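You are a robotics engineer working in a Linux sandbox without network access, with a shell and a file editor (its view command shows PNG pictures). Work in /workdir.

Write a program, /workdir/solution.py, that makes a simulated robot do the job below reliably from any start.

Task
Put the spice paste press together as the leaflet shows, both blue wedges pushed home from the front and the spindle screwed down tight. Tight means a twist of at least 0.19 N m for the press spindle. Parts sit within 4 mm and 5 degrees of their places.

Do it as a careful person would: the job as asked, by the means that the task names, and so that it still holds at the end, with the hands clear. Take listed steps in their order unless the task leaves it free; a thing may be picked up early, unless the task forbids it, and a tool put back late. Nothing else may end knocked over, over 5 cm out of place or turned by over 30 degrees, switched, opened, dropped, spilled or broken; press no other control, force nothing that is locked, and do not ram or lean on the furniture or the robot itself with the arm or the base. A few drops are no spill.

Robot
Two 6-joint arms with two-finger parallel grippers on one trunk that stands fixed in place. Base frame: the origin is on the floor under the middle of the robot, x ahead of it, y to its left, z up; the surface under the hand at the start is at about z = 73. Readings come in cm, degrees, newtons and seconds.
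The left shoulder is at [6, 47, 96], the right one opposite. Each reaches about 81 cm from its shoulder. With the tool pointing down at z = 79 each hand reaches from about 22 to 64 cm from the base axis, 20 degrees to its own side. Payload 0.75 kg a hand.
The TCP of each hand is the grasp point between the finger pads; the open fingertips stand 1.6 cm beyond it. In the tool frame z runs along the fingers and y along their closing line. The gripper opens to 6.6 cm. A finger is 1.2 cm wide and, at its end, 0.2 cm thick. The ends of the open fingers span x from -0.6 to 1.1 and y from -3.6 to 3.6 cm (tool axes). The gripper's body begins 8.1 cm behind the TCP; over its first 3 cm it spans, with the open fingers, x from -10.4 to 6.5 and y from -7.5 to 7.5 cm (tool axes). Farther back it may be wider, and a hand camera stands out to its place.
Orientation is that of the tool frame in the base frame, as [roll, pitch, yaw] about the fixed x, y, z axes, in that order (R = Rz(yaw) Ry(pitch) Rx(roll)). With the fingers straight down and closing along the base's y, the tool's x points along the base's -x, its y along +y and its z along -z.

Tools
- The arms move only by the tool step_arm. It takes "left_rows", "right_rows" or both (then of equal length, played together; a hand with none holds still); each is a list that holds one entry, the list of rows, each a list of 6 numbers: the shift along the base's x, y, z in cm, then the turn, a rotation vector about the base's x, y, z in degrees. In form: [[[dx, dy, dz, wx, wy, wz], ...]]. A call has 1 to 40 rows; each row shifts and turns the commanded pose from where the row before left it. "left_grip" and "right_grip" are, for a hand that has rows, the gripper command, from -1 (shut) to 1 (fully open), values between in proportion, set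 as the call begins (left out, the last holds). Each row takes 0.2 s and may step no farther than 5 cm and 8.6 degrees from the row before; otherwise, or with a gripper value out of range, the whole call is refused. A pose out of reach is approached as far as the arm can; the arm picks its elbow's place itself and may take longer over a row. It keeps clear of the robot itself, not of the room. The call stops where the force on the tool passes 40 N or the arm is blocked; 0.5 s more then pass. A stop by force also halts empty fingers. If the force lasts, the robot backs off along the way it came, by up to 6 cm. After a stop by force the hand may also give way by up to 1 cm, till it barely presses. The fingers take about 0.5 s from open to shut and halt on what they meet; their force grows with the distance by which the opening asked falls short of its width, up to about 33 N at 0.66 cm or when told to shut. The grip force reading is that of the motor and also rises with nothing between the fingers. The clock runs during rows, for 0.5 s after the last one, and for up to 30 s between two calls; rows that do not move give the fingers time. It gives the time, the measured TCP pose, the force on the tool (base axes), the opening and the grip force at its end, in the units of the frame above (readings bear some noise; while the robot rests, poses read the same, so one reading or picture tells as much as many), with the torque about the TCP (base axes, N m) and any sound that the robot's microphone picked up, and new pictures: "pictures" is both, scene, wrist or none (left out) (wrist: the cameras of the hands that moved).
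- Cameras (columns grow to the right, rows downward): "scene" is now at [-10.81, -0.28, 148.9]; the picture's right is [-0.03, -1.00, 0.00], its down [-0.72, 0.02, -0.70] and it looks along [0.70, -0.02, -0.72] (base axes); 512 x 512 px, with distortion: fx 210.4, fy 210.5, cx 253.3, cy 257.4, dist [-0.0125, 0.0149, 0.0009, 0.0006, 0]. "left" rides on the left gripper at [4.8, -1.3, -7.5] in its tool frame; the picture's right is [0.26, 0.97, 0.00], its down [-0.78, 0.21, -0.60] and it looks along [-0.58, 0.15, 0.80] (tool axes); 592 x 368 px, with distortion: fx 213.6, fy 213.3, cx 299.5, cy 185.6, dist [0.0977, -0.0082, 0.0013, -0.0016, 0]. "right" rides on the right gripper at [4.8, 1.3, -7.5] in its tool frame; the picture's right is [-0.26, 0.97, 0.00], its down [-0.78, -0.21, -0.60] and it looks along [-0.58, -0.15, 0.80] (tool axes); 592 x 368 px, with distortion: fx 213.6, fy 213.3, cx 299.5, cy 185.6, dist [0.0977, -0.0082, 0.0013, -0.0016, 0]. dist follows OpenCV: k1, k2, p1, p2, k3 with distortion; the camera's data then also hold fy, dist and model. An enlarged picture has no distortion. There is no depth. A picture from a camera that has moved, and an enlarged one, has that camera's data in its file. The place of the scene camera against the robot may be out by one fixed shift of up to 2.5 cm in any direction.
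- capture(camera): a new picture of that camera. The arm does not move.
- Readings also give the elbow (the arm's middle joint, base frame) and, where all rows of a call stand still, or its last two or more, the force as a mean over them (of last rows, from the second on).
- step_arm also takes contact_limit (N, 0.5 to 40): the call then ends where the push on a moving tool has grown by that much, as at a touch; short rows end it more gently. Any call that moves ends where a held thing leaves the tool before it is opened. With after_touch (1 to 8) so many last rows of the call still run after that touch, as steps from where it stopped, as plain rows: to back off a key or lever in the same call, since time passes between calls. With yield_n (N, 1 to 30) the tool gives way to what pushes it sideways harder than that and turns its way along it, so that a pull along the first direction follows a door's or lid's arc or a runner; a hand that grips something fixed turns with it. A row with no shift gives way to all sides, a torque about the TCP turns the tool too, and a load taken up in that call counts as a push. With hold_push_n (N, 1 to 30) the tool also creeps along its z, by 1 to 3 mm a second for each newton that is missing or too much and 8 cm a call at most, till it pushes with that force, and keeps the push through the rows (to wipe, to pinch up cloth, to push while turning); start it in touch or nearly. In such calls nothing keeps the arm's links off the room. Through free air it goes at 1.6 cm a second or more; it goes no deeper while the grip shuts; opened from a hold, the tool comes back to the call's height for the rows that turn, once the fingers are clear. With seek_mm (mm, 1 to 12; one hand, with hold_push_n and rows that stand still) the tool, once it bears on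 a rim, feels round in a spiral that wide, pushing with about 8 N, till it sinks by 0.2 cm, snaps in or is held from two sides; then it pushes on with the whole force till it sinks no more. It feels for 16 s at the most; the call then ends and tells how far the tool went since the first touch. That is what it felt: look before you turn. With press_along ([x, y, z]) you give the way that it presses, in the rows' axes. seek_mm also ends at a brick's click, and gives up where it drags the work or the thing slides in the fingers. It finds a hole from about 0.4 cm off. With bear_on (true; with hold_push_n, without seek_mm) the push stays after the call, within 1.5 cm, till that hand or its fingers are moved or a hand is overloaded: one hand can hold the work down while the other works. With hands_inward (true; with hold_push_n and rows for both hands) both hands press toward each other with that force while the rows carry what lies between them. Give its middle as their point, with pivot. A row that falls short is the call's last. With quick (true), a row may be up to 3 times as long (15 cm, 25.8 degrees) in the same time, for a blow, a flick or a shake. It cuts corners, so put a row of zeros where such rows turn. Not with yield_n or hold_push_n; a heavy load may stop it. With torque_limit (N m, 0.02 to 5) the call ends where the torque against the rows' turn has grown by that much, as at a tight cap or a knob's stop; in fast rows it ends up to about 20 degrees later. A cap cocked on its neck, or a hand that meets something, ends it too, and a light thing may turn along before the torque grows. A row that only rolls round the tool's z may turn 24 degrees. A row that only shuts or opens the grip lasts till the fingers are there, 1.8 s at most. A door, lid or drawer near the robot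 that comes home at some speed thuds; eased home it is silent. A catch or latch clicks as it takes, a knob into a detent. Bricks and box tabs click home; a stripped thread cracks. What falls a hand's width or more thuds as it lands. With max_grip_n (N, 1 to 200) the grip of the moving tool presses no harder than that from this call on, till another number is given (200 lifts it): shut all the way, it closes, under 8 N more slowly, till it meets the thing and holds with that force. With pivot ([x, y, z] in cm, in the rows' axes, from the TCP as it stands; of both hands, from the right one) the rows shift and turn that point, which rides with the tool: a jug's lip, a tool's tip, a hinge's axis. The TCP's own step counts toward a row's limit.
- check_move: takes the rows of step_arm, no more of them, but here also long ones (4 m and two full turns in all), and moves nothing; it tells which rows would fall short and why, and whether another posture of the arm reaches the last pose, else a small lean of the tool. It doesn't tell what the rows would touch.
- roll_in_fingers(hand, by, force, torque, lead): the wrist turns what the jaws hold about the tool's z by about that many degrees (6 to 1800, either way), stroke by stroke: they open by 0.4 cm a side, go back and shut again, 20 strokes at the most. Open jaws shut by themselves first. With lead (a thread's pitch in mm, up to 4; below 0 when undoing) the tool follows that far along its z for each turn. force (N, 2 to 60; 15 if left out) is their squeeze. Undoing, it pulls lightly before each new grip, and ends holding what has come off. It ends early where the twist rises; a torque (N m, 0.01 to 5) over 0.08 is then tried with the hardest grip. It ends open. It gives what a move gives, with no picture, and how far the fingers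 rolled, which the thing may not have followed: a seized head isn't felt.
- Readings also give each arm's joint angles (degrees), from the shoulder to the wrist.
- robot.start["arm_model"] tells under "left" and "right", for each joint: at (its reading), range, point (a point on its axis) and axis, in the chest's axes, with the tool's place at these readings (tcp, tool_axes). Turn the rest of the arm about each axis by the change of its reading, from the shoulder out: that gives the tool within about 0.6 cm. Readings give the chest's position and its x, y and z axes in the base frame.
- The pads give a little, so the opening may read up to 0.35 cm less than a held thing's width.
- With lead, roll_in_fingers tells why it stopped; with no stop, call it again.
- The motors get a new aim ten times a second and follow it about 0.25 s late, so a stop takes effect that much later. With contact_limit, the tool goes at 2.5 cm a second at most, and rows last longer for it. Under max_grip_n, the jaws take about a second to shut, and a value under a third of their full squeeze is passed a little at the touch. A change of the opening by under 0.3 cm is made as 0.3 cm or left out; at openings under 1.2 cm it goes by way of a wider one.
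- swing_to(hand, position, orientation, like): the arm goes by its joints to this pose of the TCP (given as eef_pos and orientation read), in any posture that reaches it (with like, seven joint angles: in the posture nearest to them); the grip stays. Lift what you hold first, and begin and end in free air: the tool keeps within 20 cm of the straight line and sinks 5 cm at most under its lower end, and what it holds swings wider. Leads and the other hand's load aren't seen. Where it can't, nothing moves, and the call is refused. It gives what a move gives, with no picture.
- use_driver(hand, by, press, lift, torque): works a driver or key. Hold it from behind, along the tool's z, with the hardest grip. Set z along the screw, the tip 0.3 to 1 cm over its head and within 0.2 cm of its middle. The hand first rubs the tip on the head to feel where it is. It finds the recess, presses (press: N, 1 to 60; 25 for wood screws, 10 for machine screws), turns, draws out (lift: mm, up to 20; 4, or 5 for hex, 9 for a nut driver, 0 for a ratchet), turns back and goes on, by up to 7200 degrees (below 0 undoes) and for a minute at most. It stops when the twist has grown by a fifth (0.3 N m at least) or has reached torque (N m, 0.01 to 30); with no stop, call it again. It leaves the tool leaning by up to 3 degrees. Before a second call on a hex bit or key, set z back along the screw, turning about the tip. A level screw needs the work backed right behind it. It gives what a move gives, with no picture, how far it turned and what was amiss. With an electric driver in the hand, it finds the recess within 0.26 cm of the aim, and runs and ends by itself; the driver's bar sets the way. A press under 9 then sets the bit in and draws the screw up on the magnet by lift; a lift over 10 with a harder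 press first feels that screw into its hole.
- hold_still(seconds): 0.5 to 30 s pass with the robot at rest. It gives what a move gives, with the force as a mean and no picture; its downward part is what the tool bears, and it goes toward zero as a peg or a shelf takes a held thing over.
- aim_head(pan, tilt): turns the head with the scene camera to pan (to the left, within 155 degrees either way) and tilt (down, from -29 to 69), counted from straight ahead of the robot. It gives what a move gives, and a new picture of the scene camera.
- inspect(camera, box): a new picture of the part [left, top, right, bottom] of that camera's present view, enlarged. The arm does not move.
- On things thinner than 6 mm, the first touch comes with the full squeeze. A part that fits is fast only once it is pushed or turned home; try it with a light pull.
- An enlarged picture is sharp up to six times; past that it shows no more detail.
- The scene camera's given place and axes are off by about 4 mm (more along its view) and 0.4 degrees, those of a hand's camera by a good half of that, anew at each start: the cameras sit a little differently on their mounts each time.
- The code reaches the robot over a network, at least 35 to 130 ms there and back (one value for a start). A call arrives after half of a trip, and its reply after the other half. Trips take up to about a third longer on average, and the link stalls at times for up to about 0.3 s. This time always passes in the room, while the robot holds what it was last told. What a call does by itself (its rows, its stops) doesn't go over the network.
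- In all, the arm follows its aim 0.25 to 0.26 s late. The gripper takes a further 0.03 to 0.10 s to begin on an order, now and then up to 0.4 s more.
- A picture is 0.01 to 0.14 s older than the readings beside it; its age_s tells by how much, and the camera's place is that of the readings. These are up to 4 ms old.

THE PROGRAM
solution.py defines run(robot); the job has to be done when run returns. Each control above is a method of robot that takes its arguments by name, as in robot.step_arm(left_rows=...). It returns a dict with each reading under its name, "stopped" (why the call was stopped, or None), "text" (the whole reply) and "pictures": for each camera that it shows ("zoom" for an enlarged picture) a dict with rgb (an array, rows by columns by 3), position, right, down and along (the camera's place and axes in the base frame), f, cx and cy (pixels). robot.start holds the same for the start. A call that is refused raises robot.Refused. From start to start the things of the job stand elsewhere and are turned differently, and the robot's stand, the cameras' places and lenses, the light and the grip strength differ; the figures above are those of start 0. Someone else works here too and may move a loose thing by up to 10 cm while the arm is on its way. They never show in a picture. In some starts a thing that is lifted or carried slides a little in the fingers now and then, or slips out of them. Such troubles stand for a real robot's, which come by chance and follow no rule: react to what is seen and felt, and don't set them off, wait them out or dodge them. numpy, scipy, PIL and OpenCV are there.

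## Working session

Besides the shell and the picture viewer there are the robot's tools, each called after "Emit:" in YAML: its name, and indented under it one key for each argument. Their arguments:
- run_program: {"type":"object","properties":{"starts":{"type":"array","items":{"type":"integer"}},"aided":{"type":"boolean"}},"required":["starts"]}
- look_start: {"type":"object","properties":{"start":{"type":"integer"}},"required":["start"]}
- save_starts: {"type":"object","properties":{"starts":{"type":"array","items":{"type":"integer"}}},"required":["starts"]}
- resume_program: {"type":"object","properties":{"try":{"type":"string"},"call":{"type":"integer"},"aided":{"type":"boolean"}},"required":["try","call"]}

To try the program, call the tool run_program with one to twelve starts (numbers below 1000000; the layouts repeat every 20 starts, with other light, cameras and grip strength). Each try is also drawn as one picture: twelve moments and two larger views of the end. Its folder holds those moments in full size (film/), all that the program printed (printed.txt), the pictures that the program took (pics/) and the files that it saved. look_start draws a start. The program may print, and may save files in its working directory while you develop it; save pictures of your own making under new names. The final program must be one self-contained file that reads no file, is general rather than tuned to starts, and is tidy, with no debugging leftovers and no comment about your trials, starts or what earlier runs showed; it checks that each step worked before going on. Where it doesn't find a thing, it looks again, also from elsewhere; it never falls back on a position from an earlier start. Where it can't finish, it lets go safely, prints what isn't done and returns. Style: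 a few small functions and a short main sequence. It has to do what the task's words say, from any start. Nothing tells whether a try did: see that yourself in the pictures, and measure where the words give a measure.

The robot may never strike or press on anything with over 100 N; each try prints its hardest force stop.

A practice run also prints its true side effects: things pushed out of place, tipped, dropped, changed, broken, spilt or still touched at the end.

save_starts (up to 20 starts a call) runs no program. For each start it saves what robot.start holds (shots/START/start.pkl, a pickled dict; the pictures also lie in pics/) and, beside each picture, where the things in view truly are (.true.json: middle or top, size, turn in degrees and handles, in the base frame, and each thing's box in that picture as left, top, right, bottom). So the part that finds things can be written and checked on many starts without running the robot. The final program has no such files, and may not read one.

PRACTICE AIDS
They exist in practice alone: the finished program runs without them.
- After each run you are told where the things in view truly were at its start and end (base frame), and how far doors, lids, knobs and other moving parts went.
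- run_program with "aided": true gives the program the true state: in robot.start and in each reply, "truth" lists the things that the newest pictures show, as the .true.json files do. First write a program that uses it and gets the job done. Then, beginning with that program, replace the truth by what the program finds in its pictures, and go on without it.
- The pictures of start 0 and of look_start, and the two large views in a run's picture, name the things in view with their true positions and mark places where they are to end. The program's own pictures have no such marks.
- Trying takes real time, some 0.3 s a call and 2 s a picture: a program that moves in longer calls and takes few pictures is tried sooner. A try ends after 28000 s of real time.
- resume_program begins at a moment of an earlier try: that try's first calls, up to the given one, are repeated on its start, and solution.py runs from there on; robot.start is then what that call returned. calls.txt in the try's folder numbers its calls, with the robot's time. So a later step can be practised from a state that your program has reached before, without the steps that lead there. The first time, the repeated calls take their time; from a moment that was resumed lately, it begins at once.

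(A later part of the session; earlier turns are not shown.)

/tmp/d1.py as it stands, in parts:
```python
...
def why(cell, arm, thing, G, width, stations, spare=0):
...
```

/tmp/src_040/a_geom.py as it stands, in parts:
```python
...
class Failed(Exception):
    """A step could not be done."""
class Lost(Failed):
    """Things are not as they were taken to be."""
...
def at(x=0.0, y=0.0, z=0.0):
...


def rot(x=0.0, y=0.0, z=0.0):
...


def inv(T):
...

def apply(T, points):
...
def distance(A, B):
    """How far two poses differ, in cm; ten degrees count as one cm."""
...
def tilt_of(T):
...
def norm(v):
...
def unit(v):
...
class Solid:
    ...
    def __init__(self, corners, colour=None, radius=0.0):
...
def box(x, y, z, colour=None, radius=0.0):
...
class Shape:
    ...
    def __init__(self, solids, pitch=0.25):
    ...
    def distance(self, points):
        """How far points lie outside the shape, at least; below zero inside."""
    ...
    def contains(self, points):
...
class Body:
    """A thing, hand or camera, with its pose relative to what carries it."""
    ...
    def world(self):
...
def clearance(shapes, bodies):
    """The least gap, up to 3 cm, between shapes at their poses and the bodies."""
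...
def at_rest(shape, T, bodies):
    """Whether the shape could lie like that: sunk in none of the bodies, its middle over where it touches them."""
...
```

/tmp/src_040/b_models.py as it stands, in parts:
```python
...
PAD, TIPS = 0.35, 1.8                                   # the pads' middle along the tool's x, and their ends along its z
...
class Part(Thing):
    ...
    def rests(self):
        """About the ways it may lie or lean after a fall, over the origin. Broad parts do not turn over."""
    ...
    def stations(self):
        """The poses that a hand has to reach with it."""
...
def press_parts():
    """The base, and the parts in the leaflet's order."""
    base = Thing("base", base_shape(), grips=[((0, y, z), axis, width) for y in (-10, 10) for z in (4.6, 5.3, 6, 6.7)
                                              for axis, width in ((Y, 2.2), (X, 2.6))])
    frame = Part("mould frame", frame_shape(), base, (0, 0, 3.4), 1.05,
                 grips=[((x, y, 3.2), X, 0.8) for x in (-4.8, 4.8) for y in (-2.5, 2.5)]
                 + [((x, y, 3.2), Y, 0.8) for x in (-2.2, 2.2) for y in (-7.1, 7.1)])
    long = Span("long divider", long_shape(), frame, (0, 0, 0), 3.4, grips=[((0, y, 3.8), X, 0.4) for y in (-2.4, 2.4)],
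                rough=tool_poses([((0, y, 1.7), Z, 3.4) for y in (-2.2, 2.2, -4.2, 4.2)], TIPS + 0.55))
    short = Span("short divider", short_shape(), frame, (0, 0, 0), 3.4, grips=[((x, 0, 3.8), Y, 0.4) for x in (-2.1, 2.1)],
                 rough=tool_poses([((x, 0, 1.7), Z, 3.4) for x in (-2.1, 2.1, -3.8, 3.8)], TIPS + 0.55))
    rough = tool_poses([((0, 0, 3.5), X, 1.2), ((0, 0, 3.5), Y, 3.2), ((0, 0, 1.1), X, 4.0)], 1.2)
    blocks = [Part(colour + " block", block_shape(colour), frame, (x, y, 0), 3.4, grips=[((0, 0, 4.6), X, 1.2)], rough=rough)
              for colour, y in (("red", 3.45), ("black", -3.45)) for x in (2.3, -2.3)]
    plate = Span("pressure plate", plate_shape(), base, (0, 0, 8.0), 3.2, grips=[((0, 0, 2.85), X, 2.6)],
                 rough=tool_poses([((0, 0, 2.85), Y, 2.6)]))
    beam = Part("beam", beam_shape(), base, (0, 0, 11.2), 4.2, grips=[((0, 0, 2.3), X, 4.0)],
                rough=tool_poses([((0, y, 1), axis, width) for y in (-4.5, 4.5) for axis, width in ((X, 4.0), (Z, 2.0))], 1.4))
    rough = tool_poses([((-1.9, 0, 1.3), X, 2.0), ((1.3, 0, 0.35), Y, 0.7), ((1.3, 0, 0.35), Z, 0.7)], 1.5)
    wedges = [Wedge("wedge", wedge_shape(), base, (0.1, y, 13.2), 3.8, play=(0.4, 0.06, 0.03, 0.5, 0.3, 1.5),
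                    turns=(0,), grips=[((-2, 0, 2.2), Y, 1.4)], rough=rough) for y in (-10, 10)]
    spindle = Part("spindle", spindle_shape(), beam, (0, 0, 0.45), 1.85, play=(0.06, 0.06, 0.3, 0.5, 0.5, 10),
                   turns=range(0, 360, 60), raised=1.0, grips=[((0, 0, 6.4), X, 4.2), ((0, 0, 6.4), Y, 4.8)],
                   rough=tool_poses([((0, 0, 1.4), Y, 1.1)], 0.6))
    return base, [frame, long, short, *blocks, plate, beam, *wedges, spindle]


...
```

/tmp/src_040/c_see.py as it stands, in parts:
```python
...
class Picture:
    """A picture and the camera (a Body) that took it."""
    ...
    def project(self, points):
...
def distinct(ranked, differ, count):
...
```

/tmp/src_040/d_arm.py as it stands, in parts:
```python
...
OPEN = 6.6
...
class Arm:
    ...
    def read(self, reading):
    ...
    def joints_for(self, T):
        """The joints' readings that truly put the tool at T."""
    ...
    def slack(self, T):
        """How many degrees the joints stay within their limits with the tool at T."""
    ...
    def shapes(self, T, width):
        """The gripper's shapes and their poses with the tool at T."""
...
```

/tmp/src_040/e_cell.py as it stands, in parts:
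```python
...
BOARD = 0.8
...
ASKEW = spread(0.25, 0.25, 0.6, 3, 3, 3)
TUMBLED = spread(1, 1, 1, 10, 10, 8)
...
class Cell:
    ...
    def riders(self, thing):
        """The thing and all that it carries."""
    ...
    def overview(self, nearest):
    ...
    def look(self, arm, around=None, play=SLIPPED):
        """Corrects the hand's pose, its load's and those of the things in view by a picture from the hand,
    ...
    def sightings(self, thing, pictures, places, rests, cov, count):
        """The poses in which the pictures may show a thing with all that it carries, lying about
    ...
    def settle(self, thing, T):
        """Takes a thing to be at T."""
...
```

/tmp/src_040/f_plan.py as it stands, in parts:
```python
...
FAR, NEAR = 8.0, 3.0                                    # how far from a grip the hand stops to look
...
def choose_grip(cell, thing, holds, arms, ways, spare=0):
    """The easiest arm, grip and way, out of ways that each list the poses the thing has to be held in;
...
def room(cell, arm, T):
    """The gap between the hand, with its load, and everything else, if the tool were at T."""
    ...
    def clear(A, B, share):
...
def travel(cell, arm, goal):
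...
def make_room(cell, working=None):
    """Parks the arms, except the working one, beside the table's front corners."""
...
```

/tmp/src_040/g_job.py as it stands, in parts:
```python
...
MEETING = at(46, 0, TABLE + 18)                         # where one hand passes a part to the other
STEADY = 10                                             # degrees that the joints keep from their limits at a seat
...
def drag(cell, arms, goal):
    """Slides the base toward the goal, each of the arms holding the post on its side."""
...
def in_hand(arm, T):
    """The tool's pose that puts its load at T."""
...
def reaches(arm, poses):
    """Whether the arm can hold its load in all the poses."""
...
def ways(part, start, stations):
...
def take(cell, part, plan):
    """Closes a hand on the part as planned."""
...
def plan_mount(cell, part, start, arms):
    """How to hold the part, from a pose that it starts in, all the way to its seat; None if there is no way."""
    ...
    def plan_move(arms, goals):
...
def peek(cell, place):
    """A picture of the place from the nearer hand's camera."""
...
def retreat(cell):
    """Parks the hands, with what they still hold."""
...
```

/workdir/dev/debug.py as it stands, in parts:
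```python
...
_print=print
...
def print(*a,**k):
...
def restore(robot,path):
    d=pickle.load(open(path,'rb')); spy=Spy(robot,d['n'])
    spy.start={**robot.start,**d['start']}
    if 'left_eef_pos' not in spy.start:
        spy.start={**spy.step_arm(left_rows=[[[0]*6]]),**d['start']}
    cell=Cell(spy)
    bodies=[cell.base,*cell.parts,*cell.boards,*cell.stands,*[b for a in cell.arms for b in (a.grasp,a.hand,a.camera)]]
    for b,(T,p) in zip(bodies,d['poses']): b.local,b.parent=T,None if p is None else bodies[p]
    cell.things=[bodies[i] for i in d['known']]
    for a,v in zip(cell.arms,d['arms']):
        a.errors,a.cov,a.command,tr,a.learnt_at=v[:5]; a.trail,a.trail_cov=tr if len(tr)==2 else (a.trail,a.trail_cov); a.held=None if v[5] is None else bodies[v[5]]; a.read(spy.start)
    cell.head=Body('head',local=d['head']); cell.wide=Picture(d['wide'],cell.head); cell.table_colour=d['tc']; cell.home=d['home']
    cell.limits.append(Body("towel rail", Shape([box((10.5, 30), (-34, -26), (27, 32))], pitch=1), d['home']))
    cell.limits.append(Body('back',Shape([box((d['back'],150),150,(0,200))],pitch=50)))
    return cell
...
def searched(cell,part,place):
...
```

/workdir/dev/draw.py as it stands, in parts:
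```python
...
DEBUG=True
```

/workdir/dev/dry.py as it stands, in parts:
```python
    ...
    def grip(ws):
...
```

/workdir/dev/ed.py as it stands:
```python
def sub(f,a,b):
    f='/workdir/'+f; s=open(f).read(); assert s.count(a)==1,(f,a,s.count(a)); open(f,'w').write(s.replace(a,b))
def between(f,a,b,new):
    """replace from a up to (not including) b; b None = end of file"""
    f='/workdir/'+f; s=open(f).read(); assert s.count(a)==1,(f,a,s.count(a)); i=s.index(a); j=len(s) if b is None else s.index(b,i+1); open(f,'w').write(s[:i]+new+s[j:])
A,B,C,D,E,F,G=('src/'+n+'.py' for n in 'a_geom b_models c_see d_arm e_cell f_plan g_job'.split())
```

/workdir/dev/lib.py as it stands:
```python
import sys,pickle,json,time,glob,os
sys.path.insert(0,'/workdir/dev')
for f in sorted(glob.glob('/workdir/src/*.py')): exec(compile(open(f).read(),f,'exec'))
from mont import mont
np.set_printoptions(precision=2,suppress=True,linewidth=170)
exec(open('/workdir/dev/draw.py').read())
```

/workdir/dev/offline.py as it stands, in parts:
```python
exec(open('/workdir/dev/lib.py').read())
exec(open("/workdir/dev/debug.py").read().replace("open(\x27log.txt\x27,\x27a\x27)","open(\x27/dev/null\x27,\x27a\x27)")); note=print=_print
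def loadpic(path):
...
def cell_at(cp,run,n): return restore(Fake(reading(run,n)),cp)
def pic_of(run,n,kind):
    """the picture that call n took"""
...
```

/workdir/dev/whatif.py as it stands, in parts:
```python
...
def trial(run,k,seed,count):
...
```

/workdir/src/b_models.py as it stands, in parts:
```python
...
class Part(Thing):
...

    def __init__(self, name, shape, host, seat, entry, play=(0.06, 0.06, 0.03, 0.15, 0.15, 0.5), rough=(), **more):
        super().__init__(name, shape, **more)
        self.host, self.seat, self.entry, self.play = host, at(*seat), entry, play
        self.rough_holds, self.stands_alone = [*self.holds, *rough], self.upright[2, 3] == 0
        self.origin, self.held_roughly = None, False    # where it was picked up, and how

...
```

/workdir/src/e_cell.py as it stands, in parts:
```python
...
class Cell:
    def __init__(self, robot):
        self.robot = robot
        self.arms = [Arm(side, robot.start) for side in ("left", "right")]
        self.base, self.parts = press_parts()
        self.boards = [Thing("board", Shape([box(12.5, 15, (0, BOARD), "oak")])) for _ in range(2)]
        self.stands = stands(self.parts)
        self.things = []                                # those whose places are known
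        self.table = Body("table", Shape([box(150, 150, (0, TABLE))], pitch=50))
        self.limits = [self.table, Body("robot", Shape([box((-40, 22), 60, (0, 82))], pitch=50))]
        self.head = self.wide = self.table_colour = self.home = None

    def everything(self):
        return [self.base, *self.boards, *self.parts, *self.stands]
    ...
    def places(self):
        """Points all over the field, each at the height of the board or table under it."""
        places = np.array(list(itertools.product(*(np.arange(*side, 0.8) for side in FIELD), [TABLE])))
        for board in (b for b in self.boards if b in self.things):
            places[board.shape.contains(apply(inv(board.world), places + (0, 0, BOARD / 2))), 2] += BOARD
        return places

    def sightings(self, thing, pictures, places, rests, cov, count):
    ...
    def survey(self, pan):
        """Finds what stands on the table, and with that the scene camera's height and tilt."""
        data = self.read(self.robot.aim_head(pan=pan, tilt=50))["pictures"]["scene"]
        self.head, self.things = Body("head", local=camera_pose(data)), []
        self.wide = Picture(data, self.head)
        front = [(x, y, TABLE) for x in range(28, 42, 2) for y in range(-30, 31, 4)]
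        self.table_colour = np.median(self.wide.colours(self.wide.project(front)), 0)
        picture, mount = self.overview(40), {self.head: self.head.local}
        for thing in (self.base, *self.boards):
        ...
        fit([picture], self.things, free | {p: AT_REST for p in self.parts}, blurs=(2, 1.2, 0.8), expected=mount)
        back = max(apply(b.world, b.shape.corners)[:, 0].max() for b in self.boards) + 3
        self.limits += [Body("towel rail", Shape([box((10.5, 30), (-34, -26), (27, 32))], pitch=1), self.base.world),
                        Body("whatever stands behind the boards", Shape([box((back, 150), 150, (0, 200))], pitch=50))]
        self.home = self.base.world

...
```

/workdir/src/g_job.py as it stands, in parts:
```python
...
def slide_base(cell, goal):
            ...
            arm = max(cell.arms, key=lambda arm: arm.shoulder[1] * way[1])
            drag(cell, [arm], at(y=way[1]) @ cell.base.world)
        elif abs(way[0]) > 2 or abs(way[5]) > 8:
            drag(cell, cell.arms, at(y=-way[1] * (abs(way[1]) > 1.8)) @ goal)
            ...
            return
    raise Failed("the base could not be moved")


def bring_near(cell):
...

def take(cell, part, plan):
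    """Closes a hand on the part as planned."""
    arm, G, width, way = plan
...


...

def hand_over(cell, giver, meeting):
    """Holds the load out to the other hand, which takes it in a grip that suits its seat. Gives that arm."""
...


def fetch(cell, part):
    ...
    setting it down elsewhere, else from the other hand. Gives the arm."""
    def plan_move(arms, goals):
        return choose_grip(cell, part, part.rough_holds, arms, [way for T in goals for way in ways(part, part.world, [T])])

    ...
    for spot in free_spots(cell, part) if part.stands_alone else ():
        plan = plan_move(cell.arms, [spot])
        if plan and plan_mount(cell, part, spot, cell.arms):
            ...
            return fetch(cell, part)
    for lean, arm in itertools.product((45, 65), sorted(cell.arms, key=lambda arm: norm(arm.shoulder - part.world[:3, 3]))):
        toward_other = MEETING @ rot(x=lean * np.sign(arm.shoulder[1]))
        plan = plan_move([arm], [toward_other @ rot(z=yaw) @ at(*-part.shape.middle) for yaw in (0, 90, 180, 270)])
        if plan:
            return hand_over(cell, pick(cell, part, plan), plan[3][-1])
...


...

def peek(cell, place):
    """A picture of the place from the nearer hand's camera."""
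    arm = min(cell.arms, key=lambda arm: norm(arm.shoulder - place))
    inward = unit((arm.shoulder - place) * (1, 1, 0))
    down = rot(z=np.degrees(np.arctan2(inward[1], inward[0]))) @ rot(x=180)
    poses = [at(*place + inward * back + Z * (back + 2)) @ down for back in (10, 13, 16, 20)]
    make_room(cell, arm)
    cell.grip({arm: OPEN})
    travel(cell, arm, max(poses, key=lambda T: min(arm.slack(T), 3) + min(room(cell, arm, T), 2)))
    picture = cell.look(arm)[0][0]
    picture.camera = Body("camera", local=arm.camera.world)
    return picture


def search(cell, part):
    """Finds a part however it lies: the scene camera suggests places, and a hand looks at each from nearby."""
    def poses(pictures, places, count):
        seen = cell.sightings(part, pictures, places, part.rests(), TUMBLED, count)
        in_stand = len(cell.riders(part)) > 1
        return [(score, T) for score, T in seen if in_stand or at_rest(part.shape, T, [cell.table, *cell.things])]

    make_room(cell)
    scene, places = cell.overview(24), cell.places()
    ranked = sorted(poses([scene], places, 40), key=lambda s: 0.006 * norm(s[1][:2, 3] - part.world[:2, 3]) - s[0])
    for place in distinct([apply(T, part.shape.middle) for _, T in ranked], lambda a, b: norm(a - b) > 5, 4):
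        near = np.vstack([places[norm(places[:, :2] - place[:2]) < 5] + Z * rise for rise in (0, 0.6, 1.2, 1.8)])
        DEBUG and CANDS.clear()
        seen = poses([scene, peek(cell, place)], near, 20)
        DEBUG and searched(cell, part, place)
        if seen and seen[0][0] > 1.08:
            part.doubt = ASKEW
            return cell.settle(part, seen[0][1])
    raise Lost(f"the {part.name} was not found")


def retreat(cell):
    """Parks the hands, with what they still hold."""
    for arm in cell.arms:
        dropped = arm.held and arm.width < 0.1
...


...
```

```bash
cd /workdir; cat > /tmp/ed1.py <<'E'
exec(open('/workdir/dev/ed.py').read())
sub(G,"""            drag(cell, [arm], at(y=way[1]) @ cell.base.world)
""","""            drag(cell, [arm], at(y=way[1] + 0.6 * np.sign(way[1])) @ cell.base.world)
""")
sub(G,"""        else:
            return
    raise Failed("the base could not be moved")""","""    if distance(cell.base.world, goal) > 4:
        raise Failed("the base could not be moved")""")
between(G,"def peek(cell, place):","def retreat(cell):",'''def peek(cell, place):
    """A picture of the place from the nearer hand's camera, from as steeply above as it can get."""
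    arm = min(cell.arms, key=lambda arm: norm(arm.shoulder - place))
    toward_shoulder = np.cross(Z, unit((arm.shoulder - place) * (1, 1, 0)))
    poses = [at(*place) @ rot(*toward_shoulder * tip) @ rot(z=yaw) @ at(z=20) @ rot(y=194) @ at(*-arm.camera.local[:3, 3])
             for tip in (0, 12, 25, 40) for yaw in range(0, 360, 45)]
    make_room(cell, arm)
    cell.grip({arm: OPEN})
    travel(cell, arm, max(poses, key=lambda T: min(arm.slack(T), 6) + 3 * min(room(cell, arm, T), 2)))
    picture = cell.look(arm)[0][0]
    picture.camera = Body("camera", local=arm.camera.world)
    return picture


def search(cell, part):
    """Finds a part however it lies: the scene camera suggests places, and a hand looks at each from nearby.
    In doubt, the part is taken not to have turned over."""
    def poses(pictures, places, count):
        seen = cell.sightings(part, pictures, places, part.rests(), TUMBLED, count)
        in_stand = len(cell.riders(part)) > 1
        return sorted([(score - 0.1 * (tilt_of(T) > 135), T) for score, T in seen if clearance([(part.shape, T)], cell.limits[-1:]) > 0
                       and (in_stand or at_rest(part.shape, T, [cell.table, *cell.things]))], key=lambda s: -s[0])

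    make_room(cell)
    scene, places = cell.overview(24), cell.places()
    ranked = sorted(poses([scene], places, 40), key=lambda s: 0.006 * norm(s[1][:2, 3] - part.world[:2, 3]) - s[0])
    for place in distinct([apply(T, part.shape.middle) for _, T in ranked], lambda a, b: norm(a - b) > 5, 4):
        near = np.vstack([places[norm(places[:, :2] - place[:2]) < 5] + Z * rise for rise in (0, 0.6, 1.2, 1.8)])
        DEBUG and CANDS.clear()
        seen = poses([scene, peek(cell, place)], near, 20)
        DEBUG and searched(cell, part, place)
        if seen and seen[0][0] > 1.03:
            part.doubt = ASKEW
            return cell.settle(part, seen[0][1])
    raise Lost(f"the {part.name} was not found")


''')
E
python3 /tmp/ed1.py; cat > /tmp/e.py <<'E'
exec(open('/workdir/dev/offline.py').read())
run,n='040_start18',169
cell=cell_at(f'/workdir/runs/{run}/cp{n:04d}.pkl',run,n)
for place in [(35,30,74),(45,17,74),(55,37,75),(62,20,75),(66,40,75),(70,25,75),(60,4,75),(64,-25,75),(56,-40,75),(40,-15,74),(34,2,85),(30,-40,74)]:
    place=np.array(place,float)
    arm = min(cell.arms, key=lambda arm: norm(arm.shoulder - place))
    ts = np.cross(Z, unit((arm.shoulder - place) * (1, 1, 0)))
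    poses = {(tip,yaw):at(*place) @ rot(*ts * tip) @ rot(z=yaw) @ at(z=20) @ rot(y=194) @ at(*-arm.camera.local[:3, 3]) for tip in (0, 12, 25, 40) for yaw in range(0, 360, 45)}
    k=max(poses,key=lambda k:min(arm.slack(poses[k]), 6) + 3*min(room(cell, arm, poses[k]), 2)); T=poses[k]
    pic=Picture(pic_of(run,169,'left'),Body('c',local=T@arm.camera.local))
    print(place,k,round(arm.slack(T)),round(room(cell,arm,T),1),arm.joints_for(T).round(),pic.project(place).round(),pic.project(apply(T,[(0.3,3.3,1.8),(0.3,-3.3,1.8)])).round().tolist())
E
python3 /tmp/e.py
```

```text
[35. 30. 74.] (0, 0) 49 3.0 [-25.  19. 107.  -2.  68. -19.] [285.  93.] [[361.0, 164.0], [227.0, 131.0]]
[45. 17. 74.] (0, 0) 22 3.0 [-33.  46.  59.  -3.  88. -29.] [285.  93.] [[361.0, 164.0], [227.0, 131.0]]
[55. 37. 75.] (0, 45) 25 3.0 [ -5.  43.  64.  -6.  84. -45.] [285.  93.] [[361.0, 164.0], [227.0, 131.0]]
[62. 20. 75.] (0, 90) 13 3.0 [ -20.   55.   40.   -9.   81. -106.] [285.  93.] [[361.0, 164.0], [227.0, 131.0]]
[66. 40. 75.] (0, 90) 9 2.3 [ -0.  59.  34. -10.  89. -87.] [285.  93.] [[361.0, 164.0], [227.0, 131.0]]
[70. 25. 75.] (12, 135) 24 2.6 [ -17.   44.   65.   -6.   48. -143.] [285.  93.] [[361.0, 164.0], [227.0, 131.0]]
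[60.  4. 75.] (12, 90) 15 3.0 [ -34.   53.   48.  -11.   61. -115.] [285.  93.] [[361.0, 164.0], [227.0, 131.0]]
[ 64. -25.  75.] (0, 180) 14 2.1 [  25.   50.   50.   -5.   70. -156.] [313.  94.] [[365.0, 134.0], [233.0, 167.0]]
[ 56. -40.  75.] (0, 90) 23 2.5 [ 16.  45.  59. -12.  82. -74.] [313.  94.] [[365.0, 134.0], [233.0, 167.0]]
[ 40. -15.  74.] (0, 0) 28 3.0 [36. 40. 70. 10. 83. 31.] [313.  94.] [[365.0, 134.0], [233.0, 167.0]]
[34.  2. 85.] (0, 45) 37 3.0 [-51.  31.  65. -10.  84. -92.] [285.  93.] [[361.0, 164.0], [227.0, 131.0]]
[ 30. -40.  74.] (0, 0) 48 3.0 [  9.   9. 122.   4.  64.   5.] [313.  94.] [[365.0, 134.0], [233.0, 167.0]]
```

```bash
cd /workdir; cat > /tmp/ed2.py <<'E'
exec(open('/workdir/dev/ed.py').read())
sub(E,"""        self.head = self.wide = self.table_colour = self.home = None
""","""        self.head = self.wide = self.table_colour = self.home = None
        self.back = np.inf                              # how far ahead the boards end
""")
sub(E,"""        for board in (b for b in self.boards if b in self.things):
            places[board.shape.contains(apply(inv(board.world), places + (0, 0, BOARD / 2))), 2] += BOARD
        return places
""","""        for board in (b for b in self.boards if b in self.things):
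            places[board.shape.contains(apply(inv(board.world), places + (0, 0, BOARD / 2))), 2] += BOARD
        return places[places[:, 0] < self.back - 1]
""")
sub(E,"""        back = max(apply(b.world, b.shape.corners)[:, 0].max() for b in self.boards) + 3
""","""        self.back = max(apply(b.world, b.shape.corners)[:, 0].max() for b in self.boards)
""")
sub(E,"box((back, 150), 150, (0, 200))","box((self.back + 3, 150), 150, (0, 200))")
sub('dev/debug.py',"cell.home=d['home']\n","cell.home=d['home']; cell.back=d['back']-3\n")
sub(G,"""        return sorted([(score - 0.1 * (tilt_of(T) > 135), T) for score, T in seen if clearance([(part.shape, T)], cell.limits[-1:]) > 0
                       and (in_stand or at_rest(part.shape, T, [cell.table, *cell.things]))], key=lambda s: -s[0])
""","""        return [(score - 0.1 * (tilt_of(T) > 135), T) for score, T in seen if apply(T, part.shape.middle)[0] < cell.back
                and (in_stand or at_rest(part.shape, T, [cell.table, *cell.things]))]
""")
sub(G,"""        seen = poses([scene, peek(cell, place)], near, 20)
        DEBUG and searched(cell, part, place)
        if seen and seen[0][0] > 1.03:
            part.doubt = ASKEW
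            return cell.settle(part, seen[0][1])
""","""        seen = poses([scene, peek(cell, place, 14 + 0.7 * part.shape.size)], near, 20)
        score, T = max(seen, key=lambda s: s[0], default=(0, None))
        DEBUG and searched(cell, part, place)
        if score > 1.03:
            part.doubt = ASKEW
            return cell.settle(part, T)
""")
sub(G,"def peek(cell, place):","def peek(cell, place, away):")
sub(G,"@ at(z=20) @ rot(y=194)","@ at(z=away) @ rot(y=194)")
sub(G,'''"""A picture of the place from the nearer hand's camera, from as steeply above as it can get."""''','''"""A picture of the place from the nearer hand's camera, so far away and as steeply above as it can get."""''')
sub(G,"itertools.product((45, 65), sorted","itertools.product((45, 65, 85), sorted")
E
python3 /tmp/ed2.py; (python3 dev/whatif.py 11 6 039_start40 039_start43 039_start46 > /tmp/w1.txt 2>&1 & python3 dev/whatif.py 1 6 039_start41 039_start44 039_start47 > /tmp/w2.txt 2>&1; wait); cat /tmp/w1.txt /tmp/w2.txt | grep -v "^base" | sed 's/  */ /g' | tr '\n' ';'
```

```text
40 spindl tilt 75 at [46. 11.] yaw 44: ok 1s;40 spindl tilt 180 at [47. 10.] yaw 0: ok 1s;40 spindl tilt 75 at [54. 15.] yaw 11: ok 3s;40 spindl tilt 75 at [56. 8.] yaw -21: ok 3s;40 spindl tilt 180 at [62. 13.] yaw 0: ok 2s;40 spindl tilt 75 at [56. 11.] yaw -22: ok 3s;43 spindl tilt 75 at [53. 11.] yaw 20: ok 4s;43 spindl tilt 180 at [48. 20.] yaw 0: ok 1s;43 spindl tilt 75 at [58. 21.] yaw 27: ok 3s;43 spindl tilt 75 at [51. 15.] yaw -35: the other hand cannot take the spi 3s;43 spindl tilt 180 at [55. 19.] yaw 0: ok 2s;43 spindl tilt 75 at [51. 17.] yaw -8: the other hand cannot take the spi 3s;46 spindl tilt 75 at [54. 20.] yaw 47: ok 1s;46 spindl tilt 180 at [60. 15.] yaw 0: ok 1s;46 spindl tilt 75 at [63.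 18.] yaw -29: ok 2s;46 spindl tilt 75 at [50. 8.] yaw 12: ok 4s;46 spindl tilt 180 at [58. 15.] yaw 0: ok 2s;46 spindl tilt 75 at [58. 19.] yaw -16: ok 3s;41 long d tilt 90 at [45. 21.] yaw -5: ok 3s;41 long d tilt 90 at [42. 24.] yaw -2: ok 3s;41 long d tilt 0 at [44. 15.] yaw -9: ok 0s;41 long d tilt 90 at [45. 14.] yaw -7: ok 3s;41 long d tilt 90 at [45. 25.] yaw 12: ok 3s;41 long d tilt 0 at [46. 18.] yaw -9: ok 0s;44 long d tilt 90 at [45. 28.] yaw 23: ok 3s;44 long d tilt 90 at [42. 22.] yaw -45: ok 3s;44 long d tilt 0 at [43. 16.] yaw 18: ok 1s;44 long d tilt 90 at [67. 37.] yaw -2: no way was found to hold the long 2s;44 long d tilt 90 at [46. 23.] yaw 5: ok 3s;44 long d tilt 0 at [66. 35.] yaw -34: ok 1s;47 long d tilt 90 at [47. 20.] yaw 4: ok 3s;47 long d tilt 90 at [46. 16.] yaw -22: ok 3s;47 long d tilt 0 at [65. 28.] yaw -48: ok 1s;47 long d tilt 90 at [52. 14.] yaw -5: ok 3s;47 long d tilt 90 at [47. 23.] yaw -28: ok 3s;47 long d tilt 0 at [52. 16.] yaw 31: ok 0s;
```

```bash
cd /workdir; cat > /tmp/w.py <<'E'
exec(open('/workdir/dev/whatif.py').read().split("if __name__")[0])
_h=hand_over
def hand_over(cell,giver,meeting):
    G=inv(giver.held.world)@giver.hand.world
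    _print('   G z',G[:3,2].round(2),'x',G[:3,0].round(2),'meet tilt',round(tilt_of(meeting)),giver.side,end=' ')
    return _h(cell,giver,meeting)
trial('039_start43',11,11+43,6)
trial('039_start48',11,11+48,9)
E
python3 /tmp/w.py | grep -v "^base"
```

```text
Traceback (most recent call last):
  File "/tmp/w.py", line 1, in <module>
    exec(open('/workdir/dev/whatif.py').read().split("if __name__")[0])
    ~~~~^^^^^^^^^^^^^^^^^^^^^^^^^^^^^^^^^^^^^^^^^^^^^^^^^^^^^^^^^^^^^^^
  File "<string>", line 2
    exec(open('/workdir/dev/dry.py').read().split("
                                                  ^
SyntaxError: unterminated string literal (detected at line 2)
```

```bash
cd /workdir; sed -i '1s/.*/exec(open("\/workdir\/dev\/whatif.py").read().split("\\nif __name__")[0])/' /tmp/w.py; python3 /tmp/w.py | grep -v "^base"
```

```text
   G z [0.92 0.   0.38] x [ 0.38 -0.   -0.92] meet tilt 45 left 43 spindl tilt 75 at [53. 11.] yaw 20: ok 4s
   G z [-0.92  0.    0.38] x [ 0.38 -0.    0.92] meet tilt 45 left 43 spindl tilt 180 at [48. 20.] yaw 0: ok 1s
   G z [-0.92  0.    0.38] x [-0.38 -0.   -0.92] meet tilt 45 left 43 spindl tilt 75 at [58. 21.] yaw 27: ok 3s
   G z [1. 0. 0.] x [ 0.  0. -1.] meet tilt 45 left 43 spindl tilt 75 at [51. 15.] yaw -35: the other hand cannot take the spi 3s
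   G z [0.92 0.   0.38] x [-0.38 -0.    0.92] meet tilt 45 left 43 spindl tilt 180 at [55. 19.] yaw 0: ok 1s
   G z [ 0.99 -0.   -0.13] x [ 0.13 -0.    0.99] meet tilt 45 left 43 spindl tilt 75 at [51. 17.] yaw -8: the other hand cannot take the spi 3s
   G z [-0.92  0.    0.38] x [-0.38  0.   -0.92] meet tilt 45 left 48 spindl tilt 75 at [63. 21.] yaw -1: ok 3s
   G z [-0.92 -0.    0.38] x [ 0.38 -0.    0.92] meet tilt 45 left 48 spindl tilt 180 at [65. 19.] yaw 0: ok 1s
   G z [ 0.97 -0.    0.26] x [ 0.26 -0.   -0.97] meet tilt 45 left 48 spindl tilt 75 at [63. 22.] yaw -34: ok 3s
   G z [ 0.99 -0.   -0.13] x [0.13 0.   0.99] meet tilt 45 left 48 spindl tilt 75 at [52. 17.] yaw 9: the other hand cannot take the spi 3s
   G z [0.92 0.   0.38] x [-0.38 -0.    0.92] meet tilt 45 left 48 spindl tilt 180 at [54.  9.] yaw 0: ok 1s
   G z [ 0.97 -0.    0.26] x [-0.26 -0.    0.97] meet tilt 45 left 48 spindl tilt 75 at [58. 16.] yaw -17: ok 3s
   G z [-0.79  0.    0.61] x [-0.61  0.   -0.79] meet tilt 65 left 48 spindl tilt 75 at [64. 17.] yaw 0: ok 3s
   G z [0.92 0.   0.38] x [-0.38  0.    0.92] meet tilt 45 left 48 spindl tilt 180 at [61. 12.] yaw 0: ok 1s
   G z [0.92 0.   0.38] x [ 0.38 -0.   -0.92] meet tilt 45 left 48 spindl tilt 75 at [60.  9.] yaw -32: ok 2s
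```

```bash
cd /workdir; sed -i 's/tool_poses(\[((0, 0, 1.4), Y, 1.1)\], 0.6)/tool_poses([((0, 0, 0.9), Y, 1.1)], 0.6)/' src/b_models.py; python3 /tmp/w.py | grep -v "^base" | grep -v ": ok"; echo; cat > /tmp/w3.py <<'E'
exec(open("/workdir/dev/whatif.py").read().split("\nif __name__")[0])
exec(open('/tmp/d1.py').read().split('\n',1)[1].split('import sys')[0])
_h=hand_over
def hand_over(cell,giver,meeting):
    try: return _h(cell,giver,meeting)
    except Lost:
        part=giver.held; c=collections.Counter(); taker=[a for a in cell.arms if a is not giver][0]; gs=[]
        for G,w in part.holds:
            for way in ways(part,part.world,part.stations()):
                r=why(cell,taker,part,G,w,way,STEADY); c[r]+=1
                if r=='ok': gs.append([round(min(clearance(taker.shapes(way[0]@G@at(z=-b),w+2.2),[g]) for b in (0,FAR)),1) for g in (giver.hand,*giver.fingers)])
        _print(c,sorted(gs,key=lambda g:-min(g))[:4]); raise
trial('039_start43',11,11+43,6)
E
python3 /tmp/w3.py | grep -v ": ok"
```

```text
   G z [1. 0. 0.] x [ 0.  0. -1.] meet tilt 45 left 43 spindl tilt 75 at [51. 15.] yaw -35: the other hand cannot take the spi 3s
   G z [ 0.99 -0.   -0.13] x [ 0.13 -0.    0.99] meet tilt 45 left 43 spindl tilt 75 at [51. 17.] yaw -8: the other hand cannot take the spi 3s
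48 spindl tilt 75 at [64. 17.] yaw 0: no way was found to hold the spind 3s

Counter({'lean2': 464, 'lean0': 344, 'slack0': 106, 'slack2': 100, 'ok': 94, 'slack4': 24, 'slack1': 14, 'gap towel rail 5': 5, 'gap base 0': 1}) [[np.float64(0.9), np.float64(0.9), np.float64(0.3)], [np.float64(0.9), np.float64(0.3), np.float64(0.9)], [np.float64(0.9), np.float64(1.0), np.float64(0.2)], [np.float64(0.9), np.float64(0.2), np.float64(1.0)]]
43 spindl tilt 75 at [51. 15.] yaw -35: the other hand cannot take the spi 4s
Counter({'lean2': 464, 'lean0': 344, 'slack0': 106, 'slack2': 100, 'ok': 94, 'slack4': 24, 'slack1': 14, 'gap towel rail 5': 5, 'gap base 0': 1}) [[np.float64(0.0), np.float64(-0.0), np.float64(0.8)], [3.0, np.float64(-0.0), np.float64(-0.0)], [3.0, np.float64(-0.0), np.float64(-0.0)], [np.float64(2.0), np.float64(-0.0), np.float64(-0.0)]]
43 spindl tilt 75 at [51. 17.] yaw -8: the other hand cannot take the spi 4s
```

```bash
cd /workdir; sed -i 's/tool_poses(\[((0, 0, 0.9), Y, 1.1)\], 0.6)/tool_poses([((0, 0, 1.2), Y, 1.1)], 0.6)/' src/b_models.py; cat > /tmp/ed3.py <<'E'
exec(open('/workdir/dev/ed.py').read())
between(G,"def hand_over(cell, giver, meeting):","    take(cell, part, plan)\n    giver.held = None",'''def meetings(giver, part, leans):
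    """Poses in which a hand can hold the part out to the other one, leaning toward it by those angles."""
    return [MEETING @ rot(x=lean * np.sign(giver.shoulder[1])) @ rot(z=yaw) @ at(*-part.shape.middle)
            for lean in leans for yaw in range(0, 360, 45)]


def hand_over(cell, giver, planned):
    """Holds the load out until the other hand can take it in a grip that suits its seat. Gives that arm."""
    part, taker = giver.held, next(arm for arm in cell.arms if arm is not giver)
    for meeting in [planned, *meetings(giver, part, (45, 65, 85, 25))]:
        if meeting is planned or reaches(giver, [meeting]) and room(cell, giver, in_hand(giver, meeting)) > 2:
            travel(cell, giver, in_hand(giver, meeting))
            cell.look(giver)
            plan = plan_mount(cell, part, part.world, [taker])
            if plan:
                break
    else:
        raise Lost(f"the other hand cannot take the {part.name}")
''')
sub(G,"""        toward_other = MEETING @ rot(x=lean * np.sign(arm.shoulder[1]))
        plan = plan_move([arm], [toward_other @ rot(z=yaw) @ at(*-part.shape.middle) for yaw in (0, 90, 180, 270)])
""","""        plan = plan_move([arm], meetings(arm, part, [lean]))
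""")
E
python3 /tmp/ed3.py; cat > /tmp/w.py <<'E'
exec(open("/workdir/dev/whatif.py").read().split("\nif __name__")[0])
_t=travel
def travel(cell,arm,T):
    if traceback.extract_stack()[-2].name=='hand_over': _print('m',end='')
    return _t(cell,arm,T)
for r in sys.argv[3:]: trial(r,int(sys.argv[1]),11+int(r[-2:]),int(sys.argv[2]))
E
(python3 /tmp/w.py 11 9 039_start43 039_start48 039_start42 > /tmp/w1.txt 2>&1 & (python3 /tmp/w.py 3 6 039_start41 039_start44; python3 /tmp/w.py 9 6 039_start41 039_start45;python3 /tmp/w.py 8 6 039_start41 039_start47; python3 /tmp/w.py 2 6 039_start42 ) > /tmp/w2.txt 2>&1; wait); cat /tmp/w1.txt /tmp/w2.txt | grep -v "^base" | sed 's/  */ /g; s/tilt //; s/yaw //' | tr '\n' ';'
```

```text
m43 spindl 75 at [53. 11.] 20: ok 4s;m43 spindl 180 at [48. 20.] 0: ok 1s;m43 spindl 75 at [58. 21.] 27: ok 4s;mmmmmmmm43 spindl 75 at [51. 15.] -35: the other hand cannot take the spi 14s;m43 spindl 180 at [55. 19.] 0: ok 1s;mmmmm43 spindl 75 at [51. 17.] -8: the other hand cannot take the spi 8s;43 spindl 75 at [53. 21.] 50: ok 1s;m43 spindl 180 at [46. 12.] 0: ok 1s;m43 spindl 75 at [48. 19.] -3: ok 10s;m48 spindl 75 at [63. 21.] -1: ok 3s;m48 spindl 180 at [65. 19.] 0: ok 1s;m48 spindl 75 at [63. 22.] -34: ok 3s;mmmmm48 spindl 75 at [52. 17.] 9: the other hand cannot take the spi 8s;m48 spindl 180 at [54. 9.] 0: ok 1s;m48 spindl 75 at [58. 16.] -17: ok 4s;48 spindl 75 at [64. 17.] 0: no way was found to hold the spind 6s;m48 spindl 180 at [61. 12.] 0: ok 1s;m48 spindl 75 at [60. 9.] -32: ok 3s;42 spindl 75 at [47. 9.] 20: ok 1s;m42 spindl 180 at [53. 13.] 0: ok 1s;mmmmmmm42 spindl 75 at [44. 10.] -43: the other hand cannot take the spi 10s;42 spindl 75 at [46. 12.] -5: ok 1s;m42 spindl 180 at [51. 20.] 0: ok 1s;m42 spindl 75 at [49. 8.] 26: ok 5s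;42 spindl 75 at [53. 19.] 71: ok 1s;m42 spindl 180 at [47. 17.] 0: ok 1s;mmmmmmm42 spindl 75 at [51. 17.] -49: the other hand cannot take the spi 11s;41 red bl 90 at [ 40. -27.] 99: ok 1s;41 red bl 90 at [ 39. -26.] 85: ok 2s;41 red bl 0 at [ 42. -20.] 94: ok 1s;41 red bl 90 at [ 43. -17.] 77: ok 1s;mmmmmmmmmmm41 red bl 90 at [ 53. -37.] 83: the other hand cannot take the red 8s;41 red bl 0 at [ 41. -23.] 102: ok 1s;44 red bl 90 at [49. -8.] 47: no way was found to hold the red b 2s;44 red bl 90 at [ 53. -17.] 38: ok 2s;44 red bl 0 at [ 47. -11.] 101: ok 0s;44 red bl 90 at [ 52. -10.] 53: no way was found to hold the red b 2s;m44 red bl 90 at [ 54. -11.] 148: ok 2s;44 red bl 0 at [52. -9.] 138: ok 1s;m41 wedge 90 at [46. 24.] -23: ok 3s;m41 wedge -90 at [46. 17.] 36: ok 2s;41 wedge 0 at [46. 10.] 28: ok 2s;m41 wedge 90 at [49. 24.] -18: ok 2s;m41 wedge -90 at [47. 14.] 10: ok 2s;41 wedge 0 at [49. 21.] -37: ok 1s;m45 wedge 90 at [45. 21.] 31: ok 2s;m45 wedge -90 at [46. 19.] -23: ok 2s;45 wedge 0 at [49. 18.] 2: ok 1s;45 wedge 90 at [46. 15.] 6: no way was found to hold the wedge 2s;m45 wedge -90 at [46. 15.] -0: ok 2s;45 wedge 0 at [46. 20.] -40: ok 0s;m41 beam 90 at [ 50. -22.] -7: ok 1s;m41 beam 180 at [ 52. -22.] 0: ok 2s;41 beam 0 at [ 56. -31.] 31: ok 1s;m41 beam 90 at [ 51. -29.] -28: ok 1s;m41 beam 180 at [ 50. -23.] 0: ok 2s;41 beam 0 at [ 46. -25.] 9: ok 1s;m47 beam 90 at [ 58. -34.] -52: ok 2s;m47 beam 180 at [ 48. -13.] 0: ok 2s;47 beam 0 at [ 53. -23.] -15: ok 1s;m47 beam 90 at [ 45. -14.] -13: ok 2s;m47 beam 180 at [ 47. -13.] 0: ok 2s;47 beam 0 at [ 55. -19.] -54: ok 0s;m42 short 90 at [40. 31.] 59: ok 4s;m42 short 90 at [39. 25.] 137: ok 3s;42 short 0 at [39. 29.] 41: ok 1s;m42 short 90 at [40. 27.] 76: ok 4s;m42 short 90 at [40. 22.] 94: ok 4s;42 short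 0 at [40. 26.] 145: ok 1s;
```

```bash
cd /workdir; cp /tmp/src_040/g_job.py /tmp/g40.py; cat > /tmp/ed4.py <<'E'
exec(open('/workdir/dev/ed.py').read())
old=open('/tmp/g40.py').read()
between(G,"def meetings(giver, part, leans):","    take(cell, part, plan)\n    giver.held = None",old[old.index("def hand_over("):old.index("    take(cell, part, plan)\n    giver.held = None")])
sub(G,"""        plan = plan_move([arm], meetings(arm, part, [lean]))
""","""        toward_other = MEETING @ rot(x=lean * np.sign(arm.shoulder[1]))
        plan = plan_move([arm], [toward_other @ rot(z=yaw) @ at(*-part.shape.middle) for yaw in (0, 90, 180, 270)])
""")
E
python3 /tmp/ed4.py; cat > /tmp/w3.py <<'E'
exec(open("/workdir/dev/whatif.py").read().split("\nif __name__")[0])
exec(open('/tmp/d1.py').read().split('\n',1)[1].split('import sys')[0])
_h=hand_over
def hand_over(cell,giver,meeting):
    try: return _h(cell,giver,meeting)
    except Lost:
        part=giver.held; taker=[a for a in cell.arms if a is not giver][0]; gs=[]
        _print('giver',giver.hand.world[:3].round(2),giver.width)
        for G,w in part.holds:
            for way in ways(part,part.world,part.stations()):
                r=why(cell,taker,part,G,w,way,STEADY)
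                T=way[0]@G
                if abs(T[:3,1]@giver.hand.world[:3,1])>0.95 and tilt_of(G)>160: gs.append((r,round(tilt_of(G)),taker.joints_for(T).round().astype(int).tolist(),[round(float(min(clearance(taker.shapes(T@at(z=-b),w+2.2),[g]) for b in (0,FAR))),1) for g in (giver.hand,*giver.fingers)]))
        for g in gs[::2]: _print(g)
        raise SystemExit
trial('039_start43',11,11+43,6)
E
python3 /tmp/w3.py | grep -v ": ok"
```

```text
giver [[ 0.    1.    0.   46.  ]
 [ 0.71 -0.   -0.71 -3.11]
 [-0.71  0.   -0.71 93.05]] 4.7
('ok', 165, [41, 38, 62, 26, 61, 122], [0.5, -0.5, -0.5])
('ok', 172, [39, 36, 69, 35, 55, 113], [1.5, -0.4, -0.4])
('slack4', 180, [37, 35, 75, 47, 50, 102], [2.8, -0.3, -0.3])
('slack2', 172, [36, 34, 80, 60, 48, 90], [3.0, -0.3, -0.3])
('slack2', 165, [34, 35, 84, 74, 48, 77], [3.0, -0.3, -0.3])
('ok', 165, [41, 39, 60, 25, 62, -57], [-1.9, -0.5, -0.5])
('ok', 172, [39, 36, 68, 35, 56, -66], [-1.1, -0.4, -0.4])
('slack4', 180, [38, 35, 74, 46, 51, -76], [-2.1, -0.3, -0.3])
('slack2', 172, [36, 34, 79, 59, 48, -88], [-1.0, -0.3, -0.3])
('slack2', 165, [35, 34, 83, 73, 48, -101], [0.4, -0.3, -0.3])
```

```bash
cd /workdir; cat > /tmp/ed5.py <<'E'
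exec(open('/workdir/dev/ed.py').read())
sub(B,"""    def __init__(self, name, shape, host, seat, entry, play=(0.06, 0.06, 0.03, 0.15, 0.15, 0.5), rough=(), **more):
        super().__init__(name, shape, **more)
""","""    def __init__(self, name, shape, host, seat, entry, grips, play=(0.06, 0.06, 0.03, 0.15, 0.15, 0.5), rough=(), **more):
        super().__init__(name, shape, grips=grips, **more)
""")
sub(B,"""        self.origin, self.held_roughly = None, False""","""        self.passing_holds = [(G, width) for G, width in self.rough_holds      # they leave a grip free for the other hand
                              if any(norm(apply(G, (PAD, 0, 1)) - point) > 2.8 for point, _, _ in grips)]
        self.origin, self.held_roughly = None, False""")
sub(G,"""    def plan_move(arms, goals):
        return choose_grip(cell, part, part.rough_holds, arms, [way""","""    def plan_move(holds, arms, goals):
        return choose_grip(cell, part, holds, arms, [way""")
sub(G,"plan = plan_move(cell.arms, [spot])","plan = plan_move(part.rough_holds, cell.arms, [spot])")
sub(G,"""        plan = plan_move([arm], [toward_other @ rot(z=yaw) @ at(*-part.shape.middle) for yaw in (0, 90, 180, 270)])
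""","""        meetings = [toward_other @ rot(z=yaw) @ at(*-part.shape.middle) for yaw in (0, 90, 180, 270)]
        plan = plan_move(part.passing_holds, [arm], meetings)
""")
E
python3 /tmp/ed5.py; cat > /tmp/w.py <<'E'
exec(open("/workdir/dev/whatif.py").read().split("\nif __name__")[0])
exec(open('/tmp/d1.py').read().split('\n',1)[1].split('import sys')[0])
_f=fetch
def fetch(cell,part):
    try: return _f(cell,part)
    except Lost: raise
    except Failed:
        c=collections.Counter(why(cell,arm,part,G,w,way) for arm in cell.arms for G,w in part.rough_holds for way in ways(part,part.world,[]))
        _print({k:v for k,v in c.items() if 'lean' not in k}); raise
for r in sys.argv[3:]: trial(r,int(sys.argv[1]),11+int(r[-2:]),int(sys.argv[2]))
E
(python3 /tmp/w.py 11 9 039_start43 039_start48 039_start42 > /tmp/w1.txt 2>&1 & (python3 /tmp/w.py 3 6 039_start41 039_start44; python3 /tmp/w.py 9 6 039_start41 039_start45;python3 /tmp/w.py 8 6 039_start41; python3 /tmp/w.py 5 9 039_start42 ) > /tmp/w2.txt 2>&1; wait); cat /tmp/w1.txt /tmp/w2.txt | grep -c ": ok"; cat /tmp/w1.txt /tmp/w2.txt | grep -v "^base\|: ok" | sed 's/  */ /g; s/tilt //; s/yaw //'
```

```text
43
{'slack0': 908, 'slack2': 2, 'gap table 0': 96, 'gap beam 2': 10, 'gap pressure plate 2': 2, 'ok': 20, 'gap red block 2': 2, 'gap red block 0': 2, 'gap beam 0': 6, 'gap wedge 2': 2, 'gap board 0': 8, 'self': 4, 'gap pressure plate 0': 6, 'gap mould frame 0': 2, 'gap pressure plate 1': 2}
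43 spindl 75 at [53. 11.] 20: no way was found to hold the spind 4s
{'slack0': 896, 'slack1': 4, 'gap board 0': 80, 'gap whatever stands behind the boards 2': 2, 'gap stand 0': 8, 'gap table 0': 38, 'gap wedge 2': 6, 'ok': 28, 'gap beam 2': 2, 'self': 4, 'gap pressure plate 2': 4}
43 spindl 75 at [58. 21.] 27: no way was found to hold the spind 4s
{'gap board 0': 2, 'gap beam 0': 8, 'gap table 0': 86, 'gap wedge 0': 4, 'slack0': 938, 'gap beam 2': 18, 'ok': 10, 'gap beam 1': 2, 'slack2': 2, 'gap pressure plate 0': 2}
43 spindl 75 at [51. 15.] -35: no way was found to hold the spind 4s
{'slack0': 868, 'gap beam 2': 10, 'gap wedge 0': 4, 'gap board 0': 2, 'gap beam 0': 2, 'gap table 0': 136, 'slack1': 2, 'gap wedge 2': 6, 'gap base 2': 6, 'ok': 32, 'slack2': 4}
43 spindl 75 at [51. 17.] -8: no way was found to hold the spind 5s
{'slack0': 840, 'gap base 0': 2, 'gap wedge 0': 6, 'gap board 0': 36, 'gap table 0': 144, 'slack2': 6, 'slack1': 2, 'gap base 2': 8, 'gap wedge 2': 2, 'gap beam 0': 2, 'gap beam 2': 14, 'ok': 2, 'self': 8}
43 spindl 75 at [48. 19.] -3: no way was found to hold the spind 5s
{'gap board 0': 58, 'slack0': 968, 'gap table 0': 28, 'ok': 14, 'slack2': 4}
48 spindl 75 at [63. 22.] -34: no way was found to hold the spind 2s
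{'slack0': 996, 'gap board 0': 34, 'gap stand 0': 14, 'gap table 0': 28}
48 spindl 75 at [64. 17.] 0: no way was found to hold the spind 3s
{'gap board 0': 4, 'gap wedge 2': 2, 'gap table 0': 22, 'slack0': 1034, 'slack2': 4, 'ok': 2, 'slack1': 4}
48 spindl 75 at [60. 9.] -32: no way was found to hold the spind 1s
{'gap base 0': 12, 'gap wedge 1': 2, 'gap table 0': 80, 'gap beam 0': 26, 'gap mould frame 0': 8, 'slack0': 872, 'gap base 1': 6, 'gap beam 1': 8, 'gap pressure plate 0': 20, 'gap beam 2': 4, 'ok': 8, 'slack2': 2, 'gap robot 2': 8, 'slack1': 12, 'self': 2, 'gap red block 0': 2}
42 spindl 75 at [44. 10.] -43: no way was found to hold the spind 6s
{'slack2': 4, 'slack0': 868, 'gap wedge 0': 4, 'gap table 0': 90, 'gap base 2': 2, 'gap mould frame 0': 10, 'gap beam 0': 34, 'ok': 18, 'gap base 0': 2, 'gap pressure plate 0': 6, 'gap beam 2': 8, 'gap board 0': 4, 'self': 10, 'gap beam 1': 6, 'gap base 1': 2, 'gap black block 0': 4}
42 spindl 75 at [49. 8.] 26: no way was found to hold the spind 6s
{'slack0': 136, 'self': 16}
44 red bl 90 at [49. -8.] 47: no way was found to hold the red b 1s
{'slack0': 116, 'self': 36}
44 red bl 90 at [ 52. -10.] 53: no way was found to hold the red b 1s
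45 wedge -90 at [46. 19.] -23: the other hand cannot take the wed 2s
{'self': 33, 'gap pressure plate 0': 1, 'slack0': 99, 'slack2': 2, 'gap board 0': 9, 'gap beam 0': 3, 'gap base 0': 3, 'gap beam 1': 1, 'gap base 2': 1}
45 wedge 90 at [46. 15.] 6: no way was found to hold the wedge 2s
Traceback (most recent call last):
 File "/tmp/w.py", line 10, in <module>
 for r in sys.argv[3:]: trial(r,int(sys.argv[1]),11+int(r[-2:]),int(sys.argv[2]))
 ~~~~~^^^^^^^^^^^^^^^^^^^^^^^^^^^^^^^^^^^^^^^^^^^^^^^^^^^^
 File "<string>", line 20, in trial
KeyError: 5
```

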